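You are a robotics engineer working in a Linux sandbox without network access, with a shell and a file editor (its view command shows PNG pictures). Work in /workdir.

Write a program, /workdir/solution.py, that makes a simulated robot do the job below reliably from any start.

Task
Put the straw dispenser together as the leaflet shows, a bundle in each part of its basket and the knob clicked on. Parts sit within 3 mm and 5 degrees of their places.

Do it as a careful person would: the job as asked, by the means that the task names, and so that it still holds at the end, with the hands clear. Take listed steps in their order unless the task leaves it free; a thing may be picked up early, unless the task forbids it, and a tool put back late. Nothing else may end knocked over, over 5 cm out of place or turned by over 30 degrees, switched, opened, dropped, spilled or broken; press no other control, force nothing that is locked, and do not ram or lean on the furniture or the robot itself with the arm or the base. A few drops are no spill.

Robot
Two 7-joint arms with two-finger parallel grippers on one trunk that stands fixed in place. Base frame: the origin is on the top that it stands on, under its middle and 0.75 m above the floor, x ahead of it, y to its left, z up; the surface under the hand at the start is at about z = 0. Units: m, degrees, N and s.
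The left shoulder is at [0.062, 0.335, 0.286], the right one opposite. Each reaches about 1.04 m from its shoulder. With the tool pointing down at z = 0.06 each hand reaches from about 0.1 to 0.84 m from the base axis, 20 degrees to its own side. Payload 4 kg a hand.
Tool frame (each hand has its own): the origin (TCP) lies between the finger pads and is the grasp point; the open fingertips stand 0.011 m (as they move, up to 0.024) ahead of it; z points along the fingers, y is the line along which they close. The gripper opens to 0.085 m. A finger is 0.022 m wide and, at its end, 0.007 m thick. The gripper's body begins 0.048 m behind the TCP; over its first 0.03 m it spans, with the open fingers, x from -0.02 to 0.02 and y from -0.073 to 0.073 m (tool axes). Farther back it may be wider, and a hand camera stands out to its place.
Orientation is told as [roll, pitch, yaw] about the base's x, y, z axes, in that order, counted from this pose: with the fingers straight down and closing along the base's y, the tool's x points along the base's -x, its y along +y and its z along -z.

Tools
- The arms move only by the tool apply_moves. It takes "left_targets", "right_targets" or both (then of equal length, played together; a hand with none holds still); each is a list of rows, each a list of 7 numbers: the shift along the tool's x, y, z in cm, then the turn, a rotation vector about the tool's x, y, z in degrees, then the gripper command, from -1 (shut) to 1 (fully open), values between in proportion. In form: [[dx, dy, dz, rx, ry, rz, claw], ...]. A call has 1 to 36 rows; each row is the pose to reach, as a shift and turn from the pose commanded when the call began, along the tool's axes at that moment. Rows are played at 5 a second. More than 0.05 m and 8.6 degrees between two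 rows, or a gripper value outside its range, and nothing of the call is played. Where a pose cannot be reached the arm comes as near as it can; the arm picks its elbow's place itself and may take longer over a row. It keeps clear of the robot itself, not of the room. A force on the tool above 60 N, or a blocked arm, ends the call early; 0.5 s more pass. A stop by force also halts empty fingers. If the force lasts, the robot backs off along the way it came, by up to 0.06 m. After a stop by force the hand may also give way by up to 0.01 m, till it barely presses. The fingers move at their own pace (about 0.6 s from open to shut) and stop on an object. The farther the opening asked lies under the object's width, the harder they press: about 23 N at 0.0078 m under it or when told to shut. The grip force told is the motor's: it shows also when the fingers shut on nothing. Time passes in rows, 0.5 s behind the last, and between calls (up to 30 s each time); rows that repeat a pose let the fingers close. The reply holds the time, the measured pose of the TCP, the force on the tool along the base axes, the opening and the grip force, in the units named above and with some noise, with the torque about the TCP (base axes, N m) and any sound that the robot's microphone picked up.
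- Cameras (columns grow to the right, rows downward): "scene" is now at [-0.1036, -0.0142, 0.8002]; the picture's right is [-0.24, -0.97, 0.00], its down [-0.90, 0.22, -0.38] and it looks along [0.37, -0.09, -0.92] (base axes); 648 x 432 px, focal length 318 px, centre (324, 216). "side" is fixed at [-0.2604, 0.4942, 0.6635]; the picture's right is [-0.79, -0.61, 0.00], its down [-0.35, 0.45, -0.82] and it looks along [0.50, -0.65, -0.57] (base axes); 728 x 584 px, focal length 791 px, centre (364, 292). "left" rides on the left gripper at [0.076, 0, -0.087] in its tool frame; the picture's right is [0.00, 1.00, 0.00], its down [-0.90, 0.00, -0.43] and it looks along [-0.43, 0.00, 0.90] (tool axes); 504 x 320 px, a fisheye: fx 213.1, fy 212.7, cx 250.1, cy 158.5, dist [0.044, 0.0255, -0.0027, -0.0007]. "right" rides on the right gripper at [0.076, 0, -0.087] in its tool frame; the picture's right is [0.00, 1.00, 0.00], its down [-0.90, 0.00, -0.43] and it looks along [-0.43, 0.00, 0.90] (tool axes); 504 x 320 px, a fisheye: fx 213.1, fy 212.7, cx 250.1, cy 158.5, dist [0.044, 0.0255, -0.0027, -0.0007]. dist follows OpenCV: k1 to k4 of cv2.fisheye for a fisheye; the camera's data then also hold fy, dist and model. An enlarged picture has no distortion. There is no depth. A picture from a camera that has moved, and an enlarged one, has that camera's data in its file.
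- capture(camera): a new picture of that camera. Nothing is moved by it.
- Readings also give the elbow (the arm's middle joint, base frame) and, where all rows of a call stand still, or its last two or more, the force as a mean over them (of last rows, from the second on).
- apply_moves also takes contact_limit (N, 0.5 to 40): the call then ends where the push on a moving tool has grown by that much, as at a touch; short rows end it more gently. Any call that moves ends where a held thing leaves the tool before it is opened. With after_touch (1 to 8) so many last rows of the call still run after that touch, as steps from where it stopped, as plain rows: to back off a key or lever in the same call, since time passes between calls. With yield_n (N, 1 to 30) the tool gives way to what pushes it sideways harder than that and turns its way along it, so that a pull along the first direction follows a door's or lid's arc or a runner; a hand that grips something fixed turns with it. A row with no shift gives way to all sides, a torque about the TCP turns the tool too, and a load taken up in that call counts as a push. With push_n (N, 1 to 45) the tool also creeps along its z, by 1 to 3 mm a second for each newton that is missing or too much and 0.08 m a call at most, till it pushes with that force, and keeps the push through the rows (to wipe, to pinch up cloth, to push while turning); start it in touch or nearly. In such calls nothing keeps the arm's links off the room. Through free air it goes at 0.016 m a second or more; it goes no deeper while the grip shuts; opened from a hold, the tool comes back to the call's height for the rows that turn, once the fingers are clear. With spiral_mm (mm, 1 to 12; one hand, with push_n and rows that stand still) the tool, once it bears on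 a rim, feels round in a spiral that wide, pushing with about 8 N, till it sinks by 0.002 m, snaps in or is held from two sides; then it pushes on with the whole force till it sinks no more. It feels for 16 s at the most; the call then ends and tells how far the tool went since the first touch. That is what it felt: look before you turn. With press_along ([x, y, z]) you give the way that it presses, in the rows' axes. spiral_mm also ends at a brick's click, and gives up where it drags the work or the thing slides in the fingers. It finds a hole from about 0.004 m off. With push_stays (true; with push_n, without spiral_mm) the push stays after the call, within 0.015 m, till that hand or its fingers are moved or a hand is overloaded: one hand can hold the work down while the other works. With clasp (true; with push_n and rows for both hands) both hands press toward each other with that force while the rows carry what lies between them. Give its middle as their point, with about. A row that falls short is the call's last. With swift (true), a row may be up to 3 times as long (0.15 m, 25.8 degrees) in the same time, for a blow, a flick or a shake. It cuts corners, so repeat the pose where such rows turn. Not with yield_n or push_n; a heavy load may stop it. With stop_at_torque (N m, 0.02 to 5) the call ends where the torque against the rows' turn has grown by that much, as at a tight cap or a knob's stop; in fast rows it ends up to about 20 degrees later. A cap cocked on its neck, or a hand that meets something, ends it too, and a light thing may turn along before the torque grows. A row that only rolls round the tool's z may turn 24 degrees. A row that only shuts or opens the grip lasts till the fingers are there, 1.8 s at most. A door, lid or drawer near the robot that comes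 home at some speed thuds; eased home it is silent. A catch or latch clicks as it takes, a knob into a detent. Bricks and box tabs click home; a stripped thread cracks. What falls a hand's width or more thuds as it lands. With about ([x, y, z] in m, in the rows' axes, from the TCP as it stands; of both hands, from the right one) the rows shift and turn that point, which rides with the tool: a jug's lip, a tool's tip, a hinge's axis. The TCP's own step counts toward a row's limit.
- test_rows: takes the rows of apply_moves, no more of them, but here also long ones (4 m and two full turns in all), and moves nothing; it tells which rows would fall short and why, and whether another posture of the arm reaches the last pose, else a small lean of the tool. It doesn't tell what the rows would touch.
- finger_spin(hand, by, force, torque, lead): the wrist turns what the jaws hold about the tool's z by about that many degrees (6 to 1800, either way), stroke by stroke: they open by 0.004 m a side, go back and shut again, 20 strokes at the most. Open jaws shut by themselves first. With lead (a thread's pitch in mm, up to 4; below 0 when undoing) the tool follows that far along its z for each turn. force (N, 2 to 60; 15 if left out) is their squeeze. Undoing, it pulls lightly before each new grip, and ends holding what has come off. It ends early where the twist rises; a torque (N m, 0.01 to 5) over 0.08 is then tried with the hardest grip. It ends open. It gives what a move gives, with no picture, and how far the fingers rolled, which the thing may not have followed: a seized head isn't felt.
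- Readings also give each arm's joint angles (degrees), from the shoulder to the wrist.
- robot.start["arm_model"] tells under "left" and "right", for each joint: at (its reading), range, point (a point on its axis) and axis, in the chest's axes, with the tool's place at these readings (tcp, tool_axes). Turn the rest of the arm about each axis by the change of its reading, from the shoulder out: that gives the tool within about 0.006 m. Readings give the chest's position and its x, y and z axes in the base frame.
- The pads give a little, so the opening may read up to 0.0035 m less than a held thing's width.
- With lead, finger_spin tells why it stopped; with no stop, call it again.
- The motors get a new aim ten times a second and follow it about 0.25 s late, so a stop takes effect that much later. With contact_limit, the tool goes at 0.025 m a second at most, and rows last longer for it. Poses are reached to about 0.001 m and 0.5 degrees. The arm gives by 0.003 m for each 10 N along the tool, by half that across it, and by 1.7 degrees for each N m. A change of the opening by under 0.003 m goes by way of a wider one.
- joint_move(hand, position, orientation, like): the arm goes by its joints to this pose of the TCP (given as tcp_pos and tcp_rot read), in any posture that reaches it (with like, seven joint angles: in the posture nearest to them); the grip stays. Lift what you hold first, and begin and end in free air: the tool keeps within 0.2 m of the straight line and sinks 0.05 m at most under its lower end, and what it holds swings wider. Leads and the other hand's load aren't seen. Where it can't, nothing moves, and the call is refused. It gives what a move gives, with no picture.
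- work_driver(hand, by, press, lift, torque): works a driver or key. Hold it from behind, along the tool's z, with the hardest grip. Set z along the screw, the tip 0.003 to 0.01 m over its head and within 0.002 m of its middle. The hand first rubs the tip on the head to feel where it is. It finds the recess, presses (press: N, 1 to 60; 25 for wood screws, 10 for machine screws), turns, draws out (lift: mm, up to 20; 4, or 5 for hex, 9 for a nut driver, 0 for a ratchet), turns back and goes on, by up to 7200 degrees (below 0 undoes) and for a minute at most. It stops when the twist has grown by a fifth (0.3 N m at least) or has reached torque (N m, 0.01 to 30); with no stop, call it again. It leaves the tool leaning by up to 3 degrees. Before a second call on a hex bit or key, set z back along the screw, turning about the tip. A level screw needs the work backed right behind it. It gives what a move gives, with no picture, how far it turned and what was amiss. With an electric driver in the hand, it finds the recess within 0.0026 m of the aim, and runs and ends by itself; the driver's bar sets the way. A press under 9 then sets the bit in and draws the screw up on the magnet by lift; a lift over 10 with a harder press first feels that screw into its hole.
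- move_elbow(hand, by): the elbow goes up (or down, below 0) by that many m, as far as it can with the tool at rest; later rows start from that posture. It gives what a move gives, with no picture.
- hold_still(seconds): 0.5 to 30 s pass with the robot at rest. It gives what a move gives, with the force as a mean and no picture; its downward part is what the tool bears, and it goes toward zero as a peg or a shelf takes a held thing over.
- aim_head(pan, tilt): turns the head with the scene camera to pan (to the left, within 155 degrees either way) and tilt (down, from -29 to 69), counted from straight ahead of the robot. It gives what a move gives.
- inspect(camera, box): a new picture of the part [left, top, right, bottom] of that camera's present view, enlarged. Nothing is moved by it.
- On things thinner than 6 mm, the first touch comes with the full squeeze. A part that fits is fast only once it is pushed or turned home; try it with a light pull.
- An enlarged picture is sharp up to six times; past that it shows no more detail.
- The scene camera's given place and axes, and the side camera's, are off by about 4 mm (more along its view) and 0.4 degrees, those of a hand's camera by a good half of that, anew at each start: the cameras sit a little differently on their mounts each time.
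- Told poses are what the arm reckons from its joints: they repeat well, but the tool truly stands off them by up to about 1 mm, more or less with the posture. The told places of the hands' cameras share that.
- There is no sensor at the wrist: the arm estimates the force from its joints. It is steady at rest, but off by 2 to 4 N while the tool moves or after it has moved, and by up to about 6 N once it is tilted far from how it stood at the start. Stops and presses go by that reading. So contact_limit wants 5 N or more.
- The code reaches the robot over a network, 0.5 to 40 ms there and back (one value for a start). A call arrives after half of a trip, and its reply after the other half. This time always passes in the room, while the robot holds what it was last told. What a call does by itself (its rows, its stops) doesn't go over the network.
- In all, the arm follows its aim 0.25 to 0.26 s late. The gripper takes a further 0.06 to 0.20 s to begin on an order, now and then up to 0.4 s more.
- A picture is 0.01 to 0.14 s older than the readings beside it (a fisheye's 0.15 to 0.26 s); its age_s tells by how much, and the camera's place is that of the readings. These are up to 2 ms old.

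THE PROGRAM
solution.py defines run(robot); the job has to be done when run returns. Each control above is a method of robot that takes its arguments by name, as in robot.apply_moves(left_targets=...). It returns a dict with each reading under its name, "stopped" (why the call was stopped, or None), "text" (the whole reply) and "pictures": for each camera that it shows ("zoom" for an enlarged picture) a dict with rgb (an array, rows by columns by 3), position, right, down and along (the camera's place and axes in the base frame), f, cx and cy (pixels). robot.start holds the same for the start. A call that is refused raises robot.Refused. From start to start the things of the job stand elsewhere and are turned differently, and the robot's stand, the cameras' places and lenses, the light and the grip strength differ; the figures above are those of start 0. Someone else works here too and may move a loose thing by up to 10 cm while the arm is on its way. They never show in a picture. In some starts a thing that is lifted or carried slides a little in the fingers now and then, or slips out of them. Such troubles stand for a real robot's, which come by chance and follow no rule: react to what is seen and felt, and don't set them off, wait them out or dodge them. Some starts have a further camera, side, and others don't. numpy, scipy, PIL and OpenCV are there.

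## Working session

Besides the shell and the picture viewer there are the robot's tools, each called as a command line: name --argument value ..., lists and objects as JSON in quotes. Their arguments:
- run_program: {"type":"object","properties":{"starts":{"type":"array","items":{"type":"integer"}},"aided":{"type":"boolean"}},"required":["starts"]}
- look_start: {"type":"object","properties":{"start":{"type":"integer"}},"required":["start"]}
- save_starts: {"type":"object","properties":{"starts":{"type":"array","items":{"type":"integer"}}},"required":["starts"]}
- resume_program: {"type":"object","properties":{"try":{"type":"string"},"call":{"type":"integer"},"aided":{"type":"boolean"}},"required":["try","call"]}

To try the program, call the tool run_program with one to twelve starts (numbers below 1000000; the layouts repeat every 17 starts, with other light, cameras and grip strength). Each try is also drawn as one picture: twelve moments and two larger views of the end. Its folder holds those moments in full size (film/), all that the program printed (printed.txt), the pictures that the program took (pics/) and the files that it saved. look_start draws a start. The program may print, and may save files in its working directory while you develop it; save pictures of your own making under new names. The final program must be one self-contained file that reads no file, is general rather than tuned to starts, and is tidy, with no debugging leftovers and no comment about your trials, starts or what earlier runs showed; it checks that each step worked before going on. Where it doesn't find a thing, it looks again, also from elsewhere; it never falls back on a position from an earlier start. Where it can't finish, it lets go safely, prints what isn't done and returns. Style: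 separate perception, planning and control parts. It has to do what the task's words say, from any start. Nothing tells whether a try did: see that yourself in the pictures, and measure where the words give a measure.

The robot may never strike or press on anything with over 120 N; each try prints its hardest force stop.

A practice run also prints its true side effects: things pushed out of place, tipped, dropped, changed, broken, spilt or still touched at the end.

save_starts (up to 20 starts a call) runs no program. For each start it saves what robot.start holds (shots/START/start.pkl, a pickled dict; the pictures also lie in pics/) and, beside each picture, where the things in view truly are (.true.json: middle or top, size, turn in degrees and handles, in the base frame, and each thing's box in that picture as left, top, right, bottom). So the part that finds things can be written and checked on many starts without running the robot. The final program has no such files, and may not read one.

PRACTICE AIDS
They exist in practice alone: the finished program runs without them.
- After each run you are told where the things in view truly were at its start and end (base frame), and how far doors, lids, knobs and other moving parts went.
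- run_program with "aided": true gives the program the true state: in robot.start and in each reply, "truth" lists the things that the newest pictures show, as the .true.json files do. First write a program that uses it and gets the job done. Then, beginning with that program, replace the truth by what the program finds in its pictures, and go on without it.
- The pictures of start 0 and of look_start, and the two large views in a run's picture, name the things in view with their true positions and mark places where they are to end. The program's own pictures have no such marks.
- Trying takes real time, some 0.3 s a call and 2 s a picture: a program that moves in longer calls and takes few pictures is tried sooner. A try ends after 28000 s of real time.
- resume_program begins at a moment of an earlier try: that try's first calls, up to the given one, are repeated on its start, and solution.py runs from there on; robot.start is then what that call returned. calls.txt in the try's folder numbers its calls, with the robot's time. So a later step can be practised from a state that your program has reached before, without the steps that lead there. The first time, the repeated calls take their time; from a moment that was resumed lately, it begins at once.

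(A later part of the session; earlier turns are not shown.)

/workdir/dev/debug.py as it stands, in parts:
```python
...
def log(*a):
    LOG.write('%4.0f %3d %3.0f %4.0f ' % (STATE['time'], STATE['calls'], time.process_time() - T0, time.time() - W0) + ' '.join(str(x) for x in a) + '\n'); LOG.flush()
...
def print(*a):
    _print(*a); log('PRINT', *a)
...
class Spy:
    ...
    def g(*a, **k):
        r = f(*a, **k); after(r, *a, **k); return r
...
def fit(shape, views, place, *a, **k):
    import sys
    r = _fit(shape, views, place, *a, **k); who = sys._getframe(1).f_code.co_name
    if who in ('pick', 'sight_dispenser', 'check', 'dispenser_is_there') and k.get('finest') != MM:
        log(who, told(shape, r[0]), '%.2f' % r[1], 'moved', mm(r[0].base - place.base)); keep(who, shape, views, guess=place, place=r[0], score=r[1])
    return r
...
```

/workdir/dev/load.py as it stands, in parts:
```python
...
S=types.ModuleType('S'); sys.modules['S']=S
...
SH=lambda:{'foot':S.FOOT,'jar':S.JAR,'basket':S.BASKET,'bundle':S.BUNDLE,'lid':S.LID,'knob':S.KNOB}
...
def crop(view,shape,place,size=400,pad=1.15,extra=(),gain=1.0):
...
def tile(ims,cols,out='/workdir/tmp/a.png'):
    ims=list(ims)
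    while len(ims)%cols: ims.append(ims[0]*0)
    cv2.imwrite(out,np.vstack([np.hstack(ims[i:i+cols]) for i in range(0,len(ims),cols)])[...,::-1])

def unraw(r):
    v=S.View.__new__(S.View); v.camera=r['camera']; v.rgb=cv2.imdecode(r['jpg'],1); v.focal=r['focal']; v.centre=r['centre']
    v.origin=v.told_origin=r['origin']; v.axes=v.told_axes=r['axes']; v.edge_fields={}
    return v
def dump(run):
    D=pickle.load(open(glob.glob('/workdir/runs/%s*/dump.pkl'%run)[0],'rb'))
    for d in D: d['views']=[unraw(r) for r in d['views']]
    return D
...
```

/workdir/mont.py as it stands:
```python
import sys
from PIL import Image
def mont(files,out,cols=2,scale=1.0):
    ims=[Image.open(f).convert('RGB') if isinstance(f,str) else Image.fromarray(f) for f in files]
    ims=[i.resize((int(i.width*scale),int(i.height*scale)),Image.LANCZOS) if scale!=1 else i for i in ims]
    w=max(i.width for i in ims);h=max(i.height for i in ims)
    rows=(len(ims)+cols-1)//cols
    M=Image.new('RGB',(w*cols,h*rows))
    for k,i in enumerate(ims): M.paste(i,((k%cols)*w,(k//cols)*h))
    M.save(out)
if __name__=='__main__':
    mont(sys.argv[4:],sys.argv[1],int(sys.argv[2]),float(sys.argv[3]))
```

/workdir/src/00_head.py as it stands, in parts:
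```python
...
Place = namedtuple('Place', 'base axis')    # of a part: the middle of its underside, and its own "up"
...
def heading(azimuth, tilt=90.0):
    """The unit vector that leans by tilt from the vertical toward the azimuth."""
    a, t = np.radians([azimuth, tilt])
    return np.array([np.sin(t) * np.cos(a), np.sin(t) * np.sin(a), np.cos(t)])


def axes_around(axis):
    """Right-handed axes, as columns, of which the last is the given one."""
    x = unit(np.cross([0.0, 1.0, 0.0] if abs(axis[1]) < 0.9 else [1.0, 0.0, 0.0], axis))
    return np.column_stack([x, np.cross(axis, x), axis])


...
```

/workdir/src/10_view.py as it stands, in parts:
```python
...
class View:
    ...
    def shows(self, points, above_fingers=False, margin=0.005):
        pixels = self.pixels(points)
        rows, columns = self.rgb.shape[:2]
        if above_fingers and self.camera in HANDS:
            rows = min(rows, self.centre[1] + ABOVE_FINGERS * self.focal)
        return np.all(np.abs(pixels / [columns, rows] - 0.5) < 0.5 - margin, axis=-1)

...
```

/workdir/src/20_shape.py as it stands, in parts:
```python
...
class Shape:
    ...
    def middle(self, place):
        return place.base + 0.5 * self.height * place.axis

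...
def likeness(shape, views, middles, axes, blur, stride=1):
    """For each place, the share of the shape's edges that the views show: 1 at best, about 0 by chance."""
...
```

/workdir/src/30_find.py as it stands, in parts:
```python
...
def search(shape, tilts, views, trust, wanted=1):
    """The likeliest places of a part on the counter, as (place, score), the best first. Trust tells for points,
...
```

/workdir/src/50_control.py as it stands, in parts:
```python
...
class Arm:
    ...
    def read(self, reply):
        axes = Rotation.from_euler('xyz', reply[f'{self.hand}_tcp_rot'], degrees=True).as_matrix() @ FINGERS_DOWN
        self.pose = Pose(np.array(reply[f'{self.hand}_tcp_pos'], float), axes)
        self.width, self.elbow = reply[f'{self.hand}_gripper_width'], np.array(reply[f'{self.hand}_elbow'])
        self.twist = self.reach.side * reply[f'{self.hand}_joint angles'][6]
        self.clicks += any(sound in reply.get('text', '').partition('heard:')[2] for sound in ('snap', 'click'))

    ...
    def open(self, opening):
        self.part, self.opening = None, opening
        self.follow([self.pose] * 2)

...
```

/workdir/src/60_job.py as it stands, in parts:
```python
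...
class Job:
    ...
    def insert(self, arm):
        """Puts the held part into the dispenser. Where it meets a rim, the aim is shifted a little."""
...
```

run_program --starts '[4,9,10,13,5,1,16,12]' --aided true

```text
start 4: the program ran to its end; ended at 1447 s after 911 calls; force stops 0; side effects: none; picture: runs/021_start4/film.png
truly, at the start (base frame, m): dispenser foot middle [0.276, -0.185, 0.011], turned 168.0 degrees; clear straw jar middle [0.39, -0.114, 0.059], turned 91.0 degrees; lift basket middle [0.296, 0.126, 0.084], turned -146.0 degrees; straw bundle middle [0.357, 0.242, 0.059], turned -90.0 degrees; straw bundle middle [0.358, 0.19, 0.059], turned -90.0 degrees; straw bundle middle [0.358, 0.138, 0.059], turned -90.0 degrees; domed lid middle [0.164, 0.317, 0.011], turned -169.0 degrees; lift knob middle [0.225, 0.217, 0.02], turned 28.0 degrees; straw board middle [0.31, 0.141, 0.02], turned -90.0 degrees; straw dispenser leaflet middle [0.55, 0.0, 0.133], turned -90.0 degrees; napkin box base middle [0.503, 0.34, 0.007], turned -94.0 degrees; napkin box middle [0.658, 0.304, 0.03], turned -101.0 degrees; standing paper napkin middle [0.349, -0.34, 0.09], its own corners [[0.348, -0.308, 0.04], [0.353, -0.372, 0.04], [0.355, -0.382, 0.138], [0.342, -0.298, 0.138]], 8% lying open; full napkin box middle [0.35, -0.34, 0.035], turned -82.0 degrees; boxed napkin stack middle [0.35, -0.34, 0.022]; salt shaker middle [0.57, -0.3, 0.044], turned -90.0 degrees
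truly, at the end (base frame, m): dispenser foot middle [0.276, -0.185, 0.011], turned 168.0 degrees; clear straw jar middle [0.276, -0.185, 0.067], turned 75.0 degrees; lift basket middle [0.276, -0.185, 0.088], turned 161.0 degrees; straw bundle middle [0.285, -0.193, 0.066], turned 33.0 degrees; straw bundle middle [0.263, -0.186, 0.066], turned -103.0 degrees; straw bundle middle [0.28, -0.174, 0.066], turned -91.0 degrees; domed lid middle [0.276, -0.185, 0.131], turned 180.0 degrees; lift knob middle [0.276, -0.185, 0.164], turned 10.0 degrees; standing paper napkin middle [0.349, -0.34, 0.09], its own corners [[0.348, -0.308, 0.04], [0.353, -0.372, 0.04], [0.355, -0.382, 0.138], [0.342, -0.298, 0.138]], 8% lying open; napkin wrapper middle [0.288, 0.638, 0.019]; open paper napkin middle [0.34, -0.58, 0.001], its own corners [[0.243, -0.468, 0.0], [0.228, -0.677, 0.0], [0.437, -0.692, 0.0], [0.452, -0.483, 0.0]], 100% lying open; napkin stack middle [0.285, 0.646, 0.017]; spray bottle trigger middle [0.602, -0.695, 0.225], turned to -0.0 degrees (shut 0.0, open 20.0); full napkin box middle [0.35, -0.34, 0.035], turned -82.0 degrees
truly, parts that move: spray bottle trigger turns from 0 (shut) to 20 (open) degrees: -0 at the start, -0 to -0 on the way, -0 at the end
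jar: the jar slipped out of the fingers.
basket: the basket slipped out of the fingers.
bundle 1: the bundle 1 slipped out of the fingers.
bundle 1: it is not where it was seen.
bundle 2: the bundle 2 slipped out of the fingers.
lid: the lid slipped out of the fingers.
knob: the knob slipped out of the fingers.
knob: it is not where it was seen.
knob: it is not where it was seen.
knob: it has been moved.
While withdrawing: the left arm did not get where it should (out of reach).
knob: the left arm did not get where it should (out of reach).
While withdrawing: the left arm did not get where it should (out of reach).
knob: the left arm did not get where it should (out of reach).
While withdrawing: the left arm did not get where it should (out of reach).
The dispenser is together.

start 9: the program ran to its end; ended at 2302 s after 1344 calls; force stops 0; side effects: none; picture: runs/021_start9/film.png
truly, at the start (base frame, m): dispenser foot middle [0.308, -0.122, 0.011], turned 92.0 degrees; clear straw jar middle [0.282, 0.242, 0.067], turned 44.0 degrees; lift basket middle [0.337, 0.353, 0.076], turned -109.0 degrees; straw bundle middle [0.358, 0.265, 0.059], turned -90.0 degrees; straw bundle middle [0.358, 0.213, 0.059], turned -90.0 degrees; straw bundle middle [0.358, 0.161, 0.059], turned -90.0 degrees; domed lid middle [0.356, -0.019, 0.011], turned -2.0 degrees; lift knob middle [0.214, -0.121, 0.012], turned 157.0 degrees; straw dispenser leaflet middle [0.532, 0.029, 0.133], turned -86.0 degrees; standing paper napkin middle [0.349, -0.34, 0.09], its own corners [[0.348, -0.308, 0.04], [0.353, -0.372, 0.04], [0.355, -0.382, 0.138], [0.342, -0.298, 0.138]], 8% lying open; straw board middle [0.31, 0.165, 0.02], turned -90.0 degrees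; salt shaker middle [0.57, -0.3, 0.044], turned -90.0 degrees; full napkin box middle [0.35, -0.34, 0.035], turned -82.0 degrees; napkin box base middle [0.498, 0.389, 0.007], turned -97.0 degrees; boxed napkin stack middle [0.35, -0.34, 0.022]; full napkin box base middle [0.35, -0.34, 0.007], turned -82.0 degrees
truly, at the end (base frame, m): dispenser foot middle [0.308, -0.122, 0.011], turned 92.0 degrees; clear straw jar middle [0.307, -0.122, 0.067], turned 2.0 degrees; lift basket middle [0.307, -0.122, 0.088], turned -162.0 degrees; straw bundle middle [0.299, -0.131, 0.066], turned -135.0 degrees; straw bundle middle [0.317, -0.124, 0.066], turned -89.0 degrees; straw bundle middle [0.303, -0.109, 0.066], turned 16.0 degrees; domed lid middle [0.306, -0.122, 0.131], turned -9.0 degrees; lift knob middle [0.003, -0.057, 0.012], turned 172.0 degrees; straw board middle [0.31, 0.165, 0.02], turned -90.0 degrees; straw dispenser leaflet middle [0.532, 0.029, 0.133], turned -86.0 degrees; standing paper napkin middle [0.349, -0.34, 0.09], its own corners [[0.348, -0.308, 0.04], [0.353, -0.372, 0.04], [0.355, -0.382, 0.138], [0.342, -0.298, 0.138]], 8% lying open; open paper napkin middle [0.34, -0.58, 0.001], its own corners [[0.243, -0.468, 0.0], [0.228, -0.677, 0.0], [0.437, -0.692, 0.0], [0.452, -0.483, 0.0]], 100% lying open; spray bottle trigger middle [0.602, -0.695, 0.225], turned to -0.0 degrees (shut 0.0, open 20.0); full napkin box middle [0.35, -0.34, 0.035], turned -82.0 degrees; napkin box base middle [0.498, 0.389, 0.007], turned -97.0 degrees
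truly, parts that move: spray bottle trigger turns from 0 (shut) to 20 (open) degrees: -0 at the start, -0 to -0 on the way, -0 at the end
jar: the jar slipped out of the fingers.
jar: the jar slipped out of the fingers.
jar: the jar slipped out of the fingers.
basket: the basket slipped out of the fingers.
bundle 2: the bundle 2 slipped out of the fingers.
bundle 2: it has been moved.
bundle 2: it is not where it was seen.
bundle 2: the fingers did not close on the bundle 2.
bundle 3: the basket is not to be seen in the jar.
bundle 3: it is not where it was seen.
lid: the lid slipped out of the fingers.
knob: the knob slipped out of the fingers.
knob: it is not where it was seen.
knob: it is not where it was seen.
knob: it is not where it was seen.
~~~~~^^
  File "solution.py", line 1555, in survey
    views.append(self.cameras.wide(hand))
                 ~~~~~~~~~~~~~~~~~^^^^^^
  File "solution.py", line 1403, in wide
    return View(hand, self.enlarge(hand, low, high), self.mounts[hand])
                      ~~~~~~~~~~~~^^^^^^^^^^^^^^^^^
  File "solution.py", line 1383, in enlarge
    return self.robot.inspect(camera=camera, box=[int(c) for c in corners])['pictures']['zoom']
           ~~~~~~~~~~~~~~~~~~^^^^^^^^^^^^^^^^^^^^^^^^^^^^^^^^^^^^^^^^^^^^^^
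  File "solution.py", line 1911, in call
    if STATE['time'] > CAP: raise RuntimeError('debug cap')
                            ^^^^^^^^^^^^^^^^^^^^^^^^^^^^^^^
RuntimeError: debug cap

start 10: the program ran to its end; ended at 1295 s after 788 calls; force stops 0; side effects: none; picture: runs/021_start10/film.png
truly, at the start (base frame, m): dispenser foot middle [0.233, -0.095, 0.011], turned 150.0 degrees; clear straw jar middle [0.323, -0.221, 0.059], turned 17.0 degrees; lift basket middle [0.288, 0.046, 0.084], turned -79.0 degrees; straw bundle middle [0.358, 0.265, 0.059], turned -90.0 degrees; straw bundle middle [0.358, 0.213, 0.059], turned -90.0 degrees; straw bundle middle [0.358, 0.161, 0.059], turned -90.0 degrees; domed lid middle [0.352, -0.041, 0.011], turned -171.0 degrees; lift knob middle [0.325, 0.342, 0.012], turned 159.0 degrees; salt shaker middle [0.57, -0.3, 0.044], turned -90.0 degrees; straw dispenser leaflet middle [0.521, -0.029, 0.133], turned -91.0 degrees; standing paper napkin middle [0.349, -0.34, 0.09], its own corners [[0.348, -0.308, 0.04], [0.353, -0.372, 0.04], [0.355, -0.382, 0.138], [0.342, -0.298, 0.138]], 8% lying open; pepper shaker middle [0.58, -0.37, 0.044], turned -90.0 degrees; full napkin box middle [0.35, -0.34, 0.035], turned -82.0 degrees; boxed napkin stack middle [0.35, -0.34, 0.022]; full napkin box base middle [0.35, -0.34, 0.007], turned -82.0 degrees; napkin box middle [0.61, 0.358, 0.03], turned -110.0 degrees
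truly, at the end (base frame, m): dispenser foot middle [0.233, -0.095, 0.011], turned 150.0 degrees; clear straw jar middle [0.232, -0.095, 0.067], turned -29.0 degrees; lift basket middle [0.233, -0.095, 0.088], turned -78.0 degrees; straw bundle middle [0.219, -0.097, 0.066], turned -150.0 degrees; straw bundle middle [0.242, -0.105, 0.066], turned -119.0 degrees; straw bundle middle [0.236, -0.084, 0.066], turned -119.0 degrees; domed lid middle [0.232, -0.095, 0.131], turned -179.0 degrees; lift knob middle [0.233, -0.095, 0.164], turned -122.0 degrees; standing paper napkin middle [0.35, -0.343, 0.09], its own corners [[0.348, -0.311, 0.04], [0.354, -0.375, 0.04], [0.356, -0.385, 0.139], [0.342, -0.302, 0.139]], 7% lying open; napkin wrapper middle [0.288, 0.638, 0.019]; napkin stack middle [0.285, 0.646, 0.017]; open paper napkin middle [0.34, -0.58, 0.001], its own corners [[0.243, -0.468, 0.0], [0.228, -0.677, 0.0], [0.437, -0.692, 0.0], [0.452, -0.483, 0.0]], 100% lying open; spray bottle trigger middle [0.602, -0.695, 0.225], turned to -0.0 degrees (shut 0.0, open 20.0); full napkin box middle [0.35, -0.343, 0.035], turned -81.0 degrees; napkin box base middle [0.463, 0.418, 0.007], turned -103.0 degrees
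truly, parts that move: spray bottle trigger turns from 0 (shut) to 20 (open) degrees: -0 at the start, -0 to -0 on the way, -0 at the end
jar: the jar slipped out of the fingers.
basket: the basket slipped out of the fingers.
bundle 2: the bundle 2 slipped out of the fingers.
lid: the lid slipped out of the fingers.
knob: the left hand finds no way to draw it out.
knob: the knob slipped out of the fingers.
The dispenser is together.

start 13: the program ran to its end; ended at 680 s after 325 calls; force stops 0; side effects: none; picture: runs/021_start13/film.png
truly, at the start (base frame, m): dispenser foot middle [0.376, -0.207, 0.011], turned 179.0 degrees; clear straw jar middle [0.199, -0.111, 0.059], turned 101.0 degrees; lift basket middle [0.171, 0.084, 0.076], turned -165.0 degrees; straw bundle middle [0.358, 0.265, 0.059], turned -90.0 degrees; straw bundle middle [0.358, 0.213, 0.059], turned -90.0 degrees; straw bundle middle [0.358, 0.161, 0.059], turned -90.0 degrees; domed lid middle [0.242, 0.197, 0.019], turned -130.0 degrees; lift knob middle [0.231, 0.293, 0.02], turned 125.0 degrees; salt shaker middle [0.57, -0.3, 0.044], turned -90.0 degrees; standing paper napkin middle [0.349, -0.34, 0.09], its own corners [[0.348, -0.308, 0.04], [0.353, -0.372, 0.04], [0.355, -0.382, 0.138], [0.342, -0.298, 0.138]], 8% lying open; pepper shaker middle [0.58, -0.37, 0.044], turned -90.0 degrees; full napkin box middle [0.35, -0.34, 0.035], turned -82.0 degrees; straw dispenser leaflet middle [0.572, 0.028, 0.133], turned -95.0 degrees; boxed napkin stack middle [0.35, -0.34, 0.022]; full napkin box base middle [0.35, -0.34, 0.007], turned -82.0 degrees; napkin box base middle [0.459, 0.397, 0.007], turned -96.0 degrees
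truly, at the end (base frame, m): dispenser foot middle [0.376, -0.207, 0.011], turned 179.0 degrees; clear straw jar middle [0.145, -0.315, 0.027], turned -146.0 degrees; lift basket middle [0.171, 0.084, 0.076], turned -165.0 degrees; straw bundle middle [0.358, 0.265, 0.059], turned -90.0 degrees; straw bundle middle [0.358, 0.213, 0.059], turned -90.0 degrees; straw bundle middle [0.358, 0.161, 0.059], turned -90.0 degrees; domed lid middle [0.242, 0.197, 0.019], turned -130.0 degrees; lift knob middle [0.231, 0.293, 0.02], turned 125.0 degrees; standing paper napkin middle [0.349, -0.34, 0.09], its own corners [[0.348, -0.308, 0.04], [0.353, -0.372, 0.04], [0.355, -0.382, 0.138], [0.341, -0.299, 0.138]], 7% lying open; napkin wrapper middle [0.288, 0.638, 0.019]; open paper napkin middle [0.34, -0.58, 0.001], its own corners [[0.243, -0.468, 0.0], [0.228, -0.677, 0.0], [0.437, -0.692, 0.0], [0.452, -0.483, 0.0]], 100% lying open; spray bottle trigger middle [0.602, -0.695, 0.225], turned to -0.0 degrees (shut 0.0, open 20.0); napkin stack middle [0.285, 0.646, 0.017]; full napkin box middle [0.35, -0.34, 0.035], turned -82.0 degrees; napkin box base middle [0.459, 0.397, 0.007], turned -96.0 degrees
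truly, parts that move: spray bottle trigger turns from 0 (shut) to 20 (open) degrees: -0 at the start, -0 to -0 on the way, -0 at the end
jar: the jar slipped out of the fingers.
jar: the left hand finds no way to draw it out.
jar: it is not where it was seen.
jar: it is not where it was seen.
jar: the left arm did not get where it should (out of reach).
jar: it is not where it was seen.
jar: it is not where it was seen.
Not done: jar, basket, bundle 1, bundle 2, bundle 3, lid, knob.

start 5: the program ran to its end; ended at 758 s after 382 calls; force stops 0; side effects: none; picture: runs/021_start5/film.png
truly, at the start (base frame, m): dispenser foot middle [0.261, -0.241, 0.011], turned -179.0 degrees; clear straw jar middle [0.229, 0.353, 0.059], turned -127.0 degrees; lift basket middle [0.301, -0.101, 0.076], turned -170.0 degrees; straw bundle middle [0.308, 0.215, 0.059], turned -90.0 degrees; straw bundle middle [0.308, 0.163, 0.059], turned -90.0 degrees; straw bundle middle [0.308, 0.111, 0.059], turned -90.0 degrees; domed lid middle [0.404, 0.249, 0.011], turned 104.0 degrees; lift knob middle [0.179, -0.053, 0.012], turned -82.0 degrees; straw dispenser leaflet middle [0.491, -0.044, 0.133], turned -91.0 degrees; straw board middle [0.26, 0.115, 0.02], turned -90.0 degrees; salt shaker middle [0.52, -0.35, 0.044], turned -90.0 degrees; napkin box middle [0.555, 0.288, 0.03], turned -124.0 degrees; standing paper napkin middle [0.299, -0.39, 0.09], its own corners [[0.298, -0.358, 0.04], [0.303, -0.422, 0.04], [0.305, -0.432, 0.138], [0.292, -0.348, 0.138]], 8% lying open; pepper shaker middle [0.53, -0.42, 0.044], turned -90.0 degrees; napkin box base middle [0.428, 0.383, 0.007], turned -118.0 degrees; full napkin box middle [0.3, -0.39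, 0.035], turned -82.0 degrees
truly, at the end (base frame, m): dispenser foot middle [0.261, -0.241, 0.011], turned -179.0 degrees; clear straw jar middle [0.261, -0.241, 0.067], turned -128.0 degrees; lift basket middle [0.32, -0.225, 0.025], turned -171.0 degrees; straw bundle middle [0.308, 0.215, 0.059], turned -90.0 degrees; straw bundle middle [0.308, 0.163, 0.059], turned -90.0 degrees; straw bundle middle [0.308, 0.111, 0.059], turned -90.0 degrees; domed lid middle [0.404, 0.249, 0.011], turned 104.0 degrees; lift knob middle [0.179, -0.053, 0.012], turned -82.0 degrees; standing paper napkin middle [0.299, -0.39, 0.09], its own corners [[0.298, -0.358, 0.04], [0.303, -0.422, 0.04], [0.305, -0.432, 0.138], [0.292, -0.348, 0.138]], 8% lying open; spray bottle trigger middle [0.552, -0.745, 0.225], turned to -0.0 degrees (shut 0.0, open 20.0); napkin wrapper middle [0.238, 0.588, 0.019]; napkin stack middle [0.235, 0.596, 0.017]; open paper napkin middle [0.29, -0.63, 0.001], its own corners [[0.193, -0.518, 0.0], [0.178, -0.727, 0.0], [0.387, -0.742, 0.0], [0.402, -0.533, 0.0]], 100% lying open; full napkin box middle [0.3, -0.39, 0.035], turned -82.0 degrees; boxed napkin stack middle [0.3, -0.39, 0.022]; napkin box base middle [0.428, 0.383, 0.007], turned -118.0 degrees
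truly, parts that move: spray bottle trigger turns from 0 (shut) to 20 (open) degrees: -0 at the start, -0 to -0 on the way, -0 at the end
jar: the jar slipped out of the fingers.
basket: the basket slipped out of the fingers.
basket: it is not where it was seen.
basket: it is not where it was seen.
basket: it is not where it was seen.
basket: it is not where it was seen.
basket: it is not where it was seen.
basket: it is not where it was seen.
Not done: basket, bundle 1, bundle 2, bundle 3, lid, knob.

start 1: the program ran to its end; ended at 1161 s after 622 calls; force stops 0; side effects: none; picture: runs/021_start1/film.png
truly, at the start (base frame, m): dispenser foot middle [0.302, -0.241, 0.011], turned 129.0 degrees; clear straw jar middle [0.245, 0.013, 0.067], turned -99.0 degrees; lift basket middle [0.238, -0.107, 0.076], turned 49.0 degrees; straw bundle middle [0.358, 0.165, 0.059], turned -90.0 degrees; straw bundle middle [0.358, 0.113, 0.059], turned -90.0 degrees; straw bundle middle [0.358, 0.061, 0.059], turned -90.0 degrees; domed lid middle [0.108, 0.146, 0.011], turned -166.0 degrees; lift knob middle [0.447, 0.155, 0.012], turned -149.0 degrees; straw board middle [0.31, 0.065, 0.02], turned -90.0 degrees; standing paper napkin middle [0.349, -0.44, 0.09], its own corners [[0.348, -0.408, 0.04], [0.353, -0.472, 0.04], [0.355, -0.482, 0.138], [0.342, -0.398, 0.138]], 8% lying open; straw dispenser leaflet middle [0.521, -0.13, 0.133], turned -91.0 degrees; napkin box base middle [0.489, 0.286, 0.007], turned -90.0 degrees; full napkin box middle [0.35, -0.44, 0.035], turned -82.0 degrees; boxed napkin stack middle [0.35, -0.44, 0.022]; napkin box middle [0.646, 0.261, 0.03], turned -97.0 degrees; full napkin box base middle [0.35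, -0.44, 0.007], turned -82.0 degrees
truly, at the end (base frame, m): dispenser foot middle [0.302, -0.241, 0.011], turned 129.0 degrees; clear straw jar middle [0.302, -0.242, 0.067], turned 138.0 degrees; lift basket middle [0.359, -0.188, 0.025], turned 73.0 degrees; straw bundle middle [0.358, 0.165, 0.059], turned -90.0 degrees; straw bundle middle [0.358, 0.113, 0.059], turned -90.0 degrees; straw bundle middle [0.358, 0.061, 0.059], turned -90.0 degrees; domed lid middle [0.108, 0.146, 0.011], turned -166.0 degrees; lift knob middle [0.447, 0.155, 0.012], turned -149.0 degrees; standing paper napkin middle [0.349, -0.44, 0.09], its own corners [[0.348, -0.408, 0.04], [0.353, -0.472, 0.04], [0.355, -0.482, 0.138], [0.342, -0.398, 0.138]], 8% lying open; napkin wrapper middle [0.288, 0.538, 0.019]; napkin stack middle [0.285, 0.546, 0.017]; full napkin box middle [0.35, -0.44, 0.035], turned -82.0 degrees; boxed napkin stack middle [0.35, -0.44, 0.022]; open paper napkin middle [0.34, -0.68, 0.001], its own corners [[0.243, -0.568, 0.0], [0.228, -0.777, 0.0], [0.437, -0.792, 0.0], [0.452, -0.583, 0.0]], 100% lying open; full napkin box base middle [0.35, -0.44, 0.007], turned -82.0 degrees; spray bottle trigger middle [0.602, -0.795, 0.225], turned to -0.0 degrees (shut 0.0, open 20.0)
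truly, parts that move: spray bottle trigger turns from 0 (shut) to 20 (open) degrees: -0 at the start, -0 to -0 on the way, -0 at the end
jar: the jar slipped out of the fingers.
basket: the basket slipped out of the fingers.
basket: it is not where it was seen.
basket: it is not where it was seen.
basket: it is not where it was seen.
bundle 1: the basket is not to be seen in the jar.
bundle 1: the basket is not to be seen in the jar.
bundle 1: the basket is not to be seen in the jar.
Not done: basket, bundle 1, bundle 2, bundle 3, lid, knob.

start 16: the program ran to its end; ended at 629 s after 294 calls; force stops 0; side effects: sd jar on the floor; picture: runs/021_start16/film.png
truly, at the start (base frame, m): dispenser foot middle [0.235, -0.086, 0.011], turned 36.0 degrees; clear straw jar middle [0.111, 0.036, 0.059], turned 8.0 degrees; lift basket middle [0.128, 0.219, 0.076], turned -63.0 degrees; straw bundle middle [0.358, 0.265, 0.059], turned -90.0 degrees; straw bundle middle [0.358, 0.213, 0.059], turned -90.0 degrees; straw bundle middle [0.358, 0.161, 0.059], turned -90.0 degrees; domed lid middle [0.389, -0.075, 0.011], turned -34.0 degrees; lift knob middle [0.193, 0.293, 0.012], turned 134.0 degrees; straw dispenser leaflet middle [0.551, -0.01, 0.133], turned -89.0 degrees; napkin box base middle [0.437, 0.385, 0.007], turned -97.0 degrees; napkin box middle [0.59, 0.343, 0.03], turned -103.0 degrees; standing paper napkin middle [0.349, -0.34, 0.09], its own corners [[0.348, -0.308, 0.04], [0.353, -0.372, 0.04], [0.355, -0.382, 0.138], [0.342, -0.298, 0.138]], 8% lying open; straw board middle [0.31, 0.165, 0.02], turned -90.0 degrees; salt shaker middle [0.57, -0.3, 0.044], turned -90.0 degrees; full napkin box middle [0.35, -0.34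, 0.035], turned -82.0 degrees; boxed napkin stack middle [0.35, -0.34, 0.022]
truly, at the end (base frame, m): dispenser foot middle [0.235, -0.086, 0.011], turned 36.0 degrees; clear straw jar middle [-0.724, -0.223, -0.722], turned 105.0 degrees; lift basket middle [0.128, 0.219, 0.076], turned -63.0 degrees; straw bundle middle [0.358, 0.265, 0.059], turned -90.0 degrees; straw bundle middle [0.358, 0.213, 0.059], turned -90.0 degrees; straw bundle middle [0.358, 0.161, 0.059], turned -90.0 degrees; domed lid middle [0.389, -0.075, 0.011], turned -34.0 degrees; lift knob middle [0.193, 0.293, 0.012], turned 134.0 degrees; standing paper napkin middle [0.349, -0.34, 0.09], its own corners [[0.348, -0.308, 0.04], [0.353, -0.372, 0.04], [0.355, -0.382, 0.138], [0.342, -0.298, 0.138]], 8% lying open; napkin wrapper middle [0.288, 0.638, 0.019]; open paper napkin middle [0.34, -0.58, 0.001], its own corners [[0.243, -0.468, 0.0], [0.228, -0.677, 0.0], [0.437, -0.692, 0.0], [0.452, -0.483, 0.0]], 100% lying open; spray bottle trigger middle [0.602, -0.695, 0.225], turned to -0.0 degrees (shut 0.0, open 20.0); napkin stack middle [0.285, 0.646, 0.017]; napkin box base middle [0.437, 0.385, 0.007], turned -97.0 degrees; full napkin box middle [0.35, -0.34, 0.035], turned -82.0 degrees
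truly, parts that move: spray bottle trigger turns from 0 (shut) to 20 (open) degrees: -0 at the start, -0 to -0 on the way, -0 at the end
jar: the jar slipped out of the fingers.
jar: it is not where it was seen.
jar: it is not where it was seen.
jar: it is not where it was seen.
jar: it is not where it was seen.
jar: it is not where it was seen.
jar: it is not where it was seen.
Not done: jar, basket, bundle 1, bundle 2, bundle 3, lid, knob.

start 12: the program ran to its end; ended at 822 s after 416 calls; force stops 0; side effects: none; picture: runs/021_start12/film.png
truly, at the start (base frame, m): dispenser foot middle [0.207, -0.071, 0.011], turned 176.0 degrees; clear straw jar middle [0.334, -0.091, 0.059], turned -25.0 degrees; lift basket middle [0.071, 0.086, 0.076], turned -128.0 degrees; straw bundle middle [0.376, 0.262, 0.059], turned -93.0 degrees; straw bundle middle [0.374, 0.21, 0.059], turned -93.0 degrees; straw bundle middle [0.371, 0.158, 0.059], turned -93.0 degrees; domed lid middle [0.373, 0.042, 0.019], turned 6.0 degrees; lift knob middle [0.205, 0.058, 0.013], turned 26.0 degrees; straw dispenser leaflet middle [0.541, 0.033, 0.133], turned -88.0 degrees; napkin box base middle [0.489, 0.404, 0.007], turned -98.0 degrees; straw board middle [0.324, 0.164, 0.02], turned -93.0 degrees; napkin box middle [0.641, 0.358, 0.03], turned -105.0 degrees; standing paper napkin middle [0.349, -0.34, 0.09], its own corners [[0.348, -0.308, 0.04], [0.353, -0.372, 0.04], [0.355, -0.382, 0.138], [0.342, -0.298, 0.138]], 8% lying open; salt shaker middle [0.57, -0.3, 0.044], turned -90.0 degrees; full napkin box middle [0.35, -0.34, 0.035], turned -82.0 degrees; boxed napkin stack middle [0.35, -0.34, 0.022]
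truly, at the end (base frame, m): dispenser foot middle [0.207, -0.071, 0.011], turned 176.0 degrees; clear straw jar middle [0.207, -0.072, 0.067], turned -41.0 degrees; lift basket middle [0.121, 0.042, 0.025], turned -143.0 degrees; straw bundle middle [0.376, 0.262, 0.059], turned -93.0 degrees; straw bundle middle [0.374, 0.21, 0.059], turned -93.0 degrees; straw bundle middle [0.371, 0.158, 0.059], turned -93.0 degrees; domed lid middle [0.373, 0.042, 0.019], turned 6.0 degrees; lift knob middle [0.205, 0.058, 0.013], turned 26.0 degrees; standing paper napkin middle [0.349, -0.34, 0.09], its own corners [[0.348, -0.308, 0.04], [0.353, -0.372, 0.04], [0.355, -0.382, 0.138], [0.342, -0.298, 0.138]], 8% lying open; napkin wrapper middle [0.288, 0.638, 0.019]; open paper napkin middle [0.34, -0.58, 0.001], its own corners [[0.243, -0.468, 0.0], [0.228, -0.677, 0.0], [0.437, -0.692, 0.0], [0.452, -0.483, 0.0]], 100% lying open; spray bottle trigger middle [0.602, -0.695, 0.225], turned to -0.0 degrees (shut 0.0, open 20.0); napkin stack middle [0.285, 0.646, 0.017]; full napkin box middle [0.35, -0.34, 0.035], turned -82.0 degrees
truly, parts that move: spray bottle trigger turns from 0 (shut) to 20 (open) degrees: -0 at the start, -0 to -0 on the way, -0 at the end
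jar: the jar slipped out of the fingers.
basket: the basket slipped out of the fingers.
basket: it is not where it was seen.
basket: it is not where it was seen.
basket: it is not where it was seen.
basket: it is not where it was seen.
basket: it is not where it was seen.
basket: it is not where it was seen.
Not done: basket, bundle 1, bundle 2, bundle 3, lid, knob.
```

```bash
cd /workdir && for s in 5 1 12; do echo == $s; grep -A900 "basket slipped" runs/021_start$s/log.txt | grep -E "survey basket|stuck|pin |CHECK" | cut -c18-130 | head -9; done; echo == 13;  grep -A900 "INJ" runs/021_start13/log.txt | grep -E "INJ|survey jar|stuck|pin |CHECK|plan|PRINT|test|reach" | cut -c18-190 | head -24; echo == 16; grep -B3 -A2 INJ runs/021_start16/log.txt | cut -c1-150
```

```text
== 5
 survey basket [320.8 -226.0 24.0] tilt 90.2 (err [0.8 -1.0 -1.0] tilt 90) 0.42
 pin basket [319.4 -225.0 23.6] tilt 89.9 (err [-0.6 -0.0 -1.4] tilt 90) 0.47 2
 survey basket [494.3 -464.6 37.4] tilt 84.4 (err [174.3 -239.6 12.4] tilt 90) 0.29
 pin basket [495.2 -445.6 40.7] tilt 99.7 (err [175.2 -220.6 15.7] tilt 90) 0.13 2
 survey basket [-59.0 -259.3 32.4] tilt 90.1 (err [-379.0 -34.3 7.4] tilt 90) 0.36
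 pin basket [-58.0 -265.6 14.5] tilt 97.7 (err [-378.0 -40.6 -10.5] tilt 90) 0.26 2
 survey basket [511.4 385.5 29.7] tilt 91.2 (err [191.4 610.5 4.7] tilt 90) 0.27
 pin basket [509.8 390.4 30.7] tilt 89.0 (err [189.8 615.4 5.7] tilt 90) 0.13 2
 survey basket [498.2 382.2 36.5] tilt 92.4 (err [178.2 607.2 11.5] tilt 90) 0.25
== 1
 stuck basket [291.9 -225.0 165.1] tilt 25.6 (err [-67.1 -37.0 140.1] tilt 90) 0.27
 survey basket [357.9 -189.5 24.2] tilt 89.8 (err [-1.1 -1.5 -0.8] tilt 90) 0.40
 pin basket [300.0 -242.4 81.4] tilt 0.0 (err [-59.0 -54.4 56.4] tilt 90) 0.28 2
 CHECK basket False
 pin basket [358.7 -188.8 23.7] tilt 90.0 (err [-0.3 -0.8 -1.3] tilt 90) 0.50 2
 stuck basket [282.3 -232.0 166.4] tilt 26.7 (err [-76.7 -44.0 141.4] tilt 90) 0.29
 survey basket [424.2 -264.5 98.4] tilt 39.8 (err [65.2 -76.5 73.4] tilt 90) 0.36
 pin basket [300.1 -241.0 96.3] tilt 0.0 (err [-58.9 -53.0 71.3] tilt 90) 0.29 2
 CHECK basket False
== 12
 stuck basket [201.2 -70.8 87.9] tilt 8.1 (err [80.2 -112.8 62.9] tilt 90) 0.18
 survey basket [120.5 40.7 24.8] tilt 89.9 (err [-0.5 -1.3 -0.2] tilt 90) 0.30
 pin basket [208.3 -71.7 89.5] tilt 0.0 (err [87.3 -113.7 64.5] tilt 90) 0.33 2
 CHECK basket False
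 pin basket [122.8 42.5 24.1] tilt 90.3 (err [1.8 0.5 -0.9] tilt 90) 0.41 2
 stuck basket [213.7 -67.7 75.6] tilt 4.9 (err [92.7 -109.7 50.6] tilt 90) 0.18
 survey basket [537.0 -346.8 26.0] tilt 91.3 (err [416.0 -388.8 1.0] tilt 90) 0.22
 pin basket [207.8 -69.4 85.7] tilt 0.0 (err [86.8 -111.4 60.7] tilt 90) 0.28 2
 CHECK basket False
== 13
 INJECTED drop at [257.0 -141.5 171.3]
 PRINT jar: the jar slipped out of the fingers.
 survey jar [144.0 -315.7 27.9] tilt 89.5 (err [-1.0 -0.7 0.9] tilt 90) 0.45
 pin jar [144.4 -314.8 26.5] tilt 90.0 (err [-0.6 0.2 -0.5] tilt 90) 0.64 2
 pin jar [144.7 -314.6 26.1] tilt 90.0 (err [-0.3 0.4 -0.9] tilt 90) 0.60 4
 plan jar left staged tilt 33 twist 30 slant 105 cost 2.15 to [381.4 -75.0 41.9]
 PRINT jar: the left hand finds no way to draw it out.
 survey jar [312.7 -336.6 40.5] tilt 104.0 (err [167.7 -21.6 13.5] tilt 90) 0.29
 pin jar [331.2 -344.4 50.9] tilt 78.1 (err [186.2 -29.4 23.9] tilt 90) 0.26 2
 PRINT jar: it is not where it was seen.
 survey jar [383.1 -335.4 37.2] tilt 87.7 (err [238.1 -20.4 10.2] tilt 90) 0.29
 pin jar [381.6 -331.2 37.9] tilt 73.8 (err [236.6 -16.2 10.9] tilt 90) 0.26 2
 PRINT jar: it is not where it was seen.
 survey jar [143.9 -315.3 28.1] tilt 89.6 (err [-1.1 -0.3 1.1] tilt 90) 0.45
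 pin jar [144.6 -314.9 26.5] tilt 89.9 (err [-0.4 0.1 -0.5] tilt 90) 0.63 2
 pin jar [144.6 -314.8 26.3] tilt 89.9 (err [-0.4 0.2 -0.7] tilt 90) 0.59 4
 plan jar left staged tilt 33 twist 30 slant 105 cost 2.09 to [381.4 -75.0 41.9]
     apply l [165.8 -316.0 56.3] F [0.5, 0.9, -1.5] w 74.5 q [59, 52, -17, 88, -32, 22, 13] left hand out of reach, approached as far as the arm can: row 10 (row 10: the arm
 PRINT jar: the left arm did not get where it should (out of reach).
 survey jar [489.1 74.4 50.9] tilt 84.8 (err [344.1 389.4 23.9] tilt 90) 0.25
 pin jar [508.6 81.1 59.8] tilt 113.6 (err [363.6 396.1 32.8] tilt 90) 0.19 2
 PRINT jar: it is not where it was seen.
 survey jar [452.8 368.2 40.9] tilt 95.6 (err [307.8 683.2 13.9] tilt 90) 0.28
 pin jar [454.4 369.8 38.9] tilt 93.4 (err [309.4 684.8 11.9] tilt 90) 0.26 2
== 16
 111  59  19  196     apply r [111.3 35.9 111.3] F [1.7, -0.4, 4.1] w 73.8 q [65, 27, -22, 116, 15, 40, -97] 
 114  62  19  201 grip jar 55.3
 116  64  19  205 held jar [111.6 34.3 118.8] tilt 0.0 (err [0.6 -0.7 -0.2] tilt 0) 0.60 moved [-0.3 0.3 0.1] 0.0
 118  67  19  211 INJECTED drop at [161.0 -14.0 247.3]
 121  67  19  214     apply r [161.0 -14.0 247.2] F [-0.3, -1.3, 1.9] w 0.0 q [52, 8, -22, 110, 4, 62, -87] heard: thud
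 121  67  19  214 PRINT jar: the jar slipped out of the fingers.
```

```bash
cd /workdir && cat > tmp/t23.py <<'EOF'
import sys; sys.path.insert(0,'/workdir/dev')
from load import *
ims=[]
for run,k,name in (('021_start5',2,'basket'),('021_start1_',2,'basket'),('021_start12',2,'basket'),('021_start13',2,'jar')):
    D=pickle.load(open('/workdir/runs/%s/dump.pkl'%run.rstrip('_'),'rb')); SV=[d for d in D if d['tag']=='survey']
    d=SV[-2]; V=[unraw(r) for r in d['views']]; t=[t for t in d['truth'] if t['name'].endswith(name)][0]; sh=SH()[name]; c=np.array(t['centre'])
    axes=np.array([S.heading(a,t['tilt']) for a in range(0,360,2)]); sc=S.likeness(sh,V,np.tile(c,(len(axes),1)),axes,0.002); ax=axes[sc.argmax()]
    pl,s=S.fit(sh,V,S.Place(c-0.5*sh.height*ax,ax),np.eye(3)*0.001,2*S.axes_around(ax).T[:2],blur=0.002,finest=0.0008)
    print(run,t['centre'],t['tilt'],t['yaw'],'az',sc.argmax()*2,'score %.2f'%s,[ '%.2f'%S.likeness(sh,[v],sh.middle(pl)[None],pl.axis[None],0.0017)[0] for v in V])
    good=[v for v in V if v.shows(c)]
    ims+=[crop(v,sh,pl,300,1.4) for v in (good+good)[:4]]
tile(ims,4)
EOF
python3 tmp/t23.py
```

```text
021_start5 [0.32, -0.225, 0.025] 90 -171.0 az 278 score 0.33 ['0.46', '0.43', '0.59', '0.41', '0.31', '0.02', '0.38']
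021_start1_ [0.359, -0.188, 0.025] 90 73.0 az 344 score 0.44 ['0.56', '-0.04', '0.00', '0.00', '0.42', '0.54', '0.52']
021_start12 [0.121, 0.042, 0.025] 90 -143.0 az 128 score 0.31 ['0.53', '0.40', '0.20', '0.40', '0.39', '0.30', '0.32']
021_start13 [0.145, -0.315, 0.027] 90 -146.0 az 124 score 0.44 ['0.55', '0.45', '0.62', '0.50', '0.00', '0.36', '0.00']
```

```bash
cd /workdir && cat > tmp/t24.py <<'EOF'
import re,glob,pickle,sys,numpy as np
rows=[]
for d in sorted(glob.glob('/workdir/runs/0*')):
    if d[-20:].split('/')[-1][:3]<sys.argv[1]: continue
    try: L=open(d+'/log.txt').read().split('\n'); D=pickle.load(open(d+'/dump.pkl','rb'))
    except Exception: continue
    for i,l in enumerate(L):
        m=re.search(r'PRINT (\w+)( \d)?: the .* slipped',l)
        if not m: continue
        name=m.group(1); call=int(l.split()[1]); inj=[x for x in L[i-3:i] if 'INJ' in x]
        src=inj[-1] if inj else L[i-1]; g=re.search(r'\[([-\d. ]+)\]',src)
        if not g: continue
        p=np.array(g.group(1).split(),float)
        nxt=[x for x in D if x['tag']=='survey' and x['call']>call]; prv=[x for x in D if x['call']<=call]
        if not nxt or not nxt[0]['truth']: continue
        T=[t for t in nxt[0]['truth'] if t['name'].endswith(name)]
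        if name=='bundle':
            old=[t['centre'] for x in prv[-3:] for t in x['truth'] if t['name'].endswith(name)]
            T=[t for t in T if min(np.linalg.norm(np.array(t['centre'])-o) for o in old)>0.004] or T
        if not T: rows.append((name,0,d[-11:],'unseen',p)); continue
        t=min(T,key=lambda t:np.hypot(*(np.array(t['centre'])*1000-p)[:2])); c=np.array(t['centre'])*1000
        h=p[2]-{'jar':107,'basket':147,'bundle':114,'lid':26,'knob':27}[name]
        rows.append((name,round(h),d.split('/')[-1],'inj' if inj else 'REAL','went %3.0f'%np.hypot(*(c-p)[:2]),'z %.0f'%c[2],'tilt',t['tilt']))
for r in sorted(rows,key=lambda r:r[:2]): print(*r)
EOF
python3 tmp/t24.py 016; grep -B2 "basket is not" runs/021_start1/log.txt runs/021_start9/log.txt | grep dividers | cut -c1-100;  grep -A900 "basket slipped" runs/021_start1/log.txt | grep -E "dividers|CHECK basket T" | cut -c1-70
```

```text
basket 106 021_start9 inj went   4 z 76 tilt 0
basket 110 021_start10 inj went   1 z 84 tilt 0
basket 130 020_start4 inj went   1 z 84 tilt 0
basket 159 019_start4 inj went  18 z 190 tilt 16
basket 160 020_start9 inj went   2 z 88 tilt 0
basket 171 021_start1 inj went 100 z 25 tilt 90
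basket 172 019_start13 inj went  67 z 76 tilt 0
basket 172 019_start5 inj went   9 z 76 tilt 0
basket 172 021_start12 inj went 107 z 25 tilt 90
basket 173 021_start4 inj went  55 z 78 tilt 28
basket 173 021_start5 inj went 125 z 25 tilt 90
basket 195 019_start2 inj went   1 z 88 tilt 0
bundle 86 016_start31 REAL went  54 z 8 tilt 90
bundle 95 019_start4 inj went   1 z 51 tilt 0
bundle 144 016_start20 REAL went  63 z 8 tilt 90
bundle 163 021_start9 inj went  68 z 33 tilt 111
bundle 166 021_start4 inj went 101 z 16 tilt 90
bundle 185 016_start31 REAL went 118 z 8 tilt 90
bundle 186 019_start13 inj went   2 z 59 tilt 0
bundle 187 019_start5 inj went  77 z 8 tilt 90
bundle 199 021_start4 inj went   4 z 66 tilt 0
bundle 209 021_start10 inj went   2 z 66 tilt 0
bundle 210 019_start2 inj went  24 z 8 tilt 90
bundle 210 020_start4 REAL went  27 z 8 tilt 90
bundle 210 020_start9 inj went 118 z 8 tilt 90
bundle 212 020_start4 inj went  84 z 8 tilt 90
jar 46 020_start4 inj went   1 z 67 tilt 0
jar 48 021_start12 inj went   1 z 67 tilt 0
jar 54 021_start5 inj went   2 z 67 tilt 0
jar 55 019_start5 inj went 122 z 28 tilt 90
jar 60 020_start9 inj went   1 z 67 tilt 0
jar 64 019_start13 inj went   1 z 67 tilt 0
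jar 64 019_start4 inj went   1 z 59 tilt 0
jar 64 021_start10 inj went  91 z 28 tilt 90
jar 64 021_start13 inj went 207 z 27 tilt 90
jar 64 021_start4 inj went   1 z 59 tilt 0
jar 65 019_start10 inj went  97 z 28 tilt 90
jar 65 019_start2 inj went 137 z 28 tilt 90
jar 65 021_start9 REAL went  11 z 59 tilt 0
jar 65 021_start9 REAL went   3 z 59 tilt 0
jar 72 021_start1 inj went  95 z 28 tilt 90
jar 72 021_start9 inj went  91 z 28 tilt 90
jar 73 019_start9 inj went 120 z 33 tilt 95
jar 140 021_start16 inj went 909 z -722 tilt 90
knob 134 016_start34 REAL went  43 z 12 tilt 90
knob 211 021_start4 inj went 159 z 12 tilt 90
knob 211 021_start9 inj went 250 z 12 tilt 0
knob 214 021_start10 inj went 315 z 20 tilt 86
knob 215 019_start2 inj went   6 z 165 tilt 0
lid 58 020_start4 inj went  12 z 28 tilt 90
lid 59 021_start4 inj went   7 z 19 tilt 0
lid 185 021_start9 inj went   0 z 131 tilt 0
lid 186 021_start10 inj went   1 z 131 tilt 0
lid 311 019_start2 inj went   1 z 131 tilt 0
runs/021_start1/log.txt- 853 460 397 2023 dividers 1 -0.05 [43.0]
runs/021_start1/log.txt-1020 545 507 2396 dividers 53 0.00 [43.0]
runs/021_start1/log.txt-1156 618 616 2737 dividers 0 -0.04 [43.0]
runs/021_start9/log.txt-1449 828 329 2716 dividers 97 0.19 [48.0]
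 796 422 389 1926 dividers 96 0.38 [43.0]
 796 422 389 1926 CHECK basket True
 853 460 397 2023 dividers 1 -0.05 [43.0]
 943 503 490 2247 dividers 100 0.38 [43.0]
 943 503 490 2247 CHECK basket True
1020 545 507 2396 dividers 53 0.00 [43.0]
1096 582 602 2617 dividers 96 0.36 [43.0]
1096 582 602 2617 CHECK basket True
1156 618 616 2737 dividers 0 -0.04 [43.0]
```

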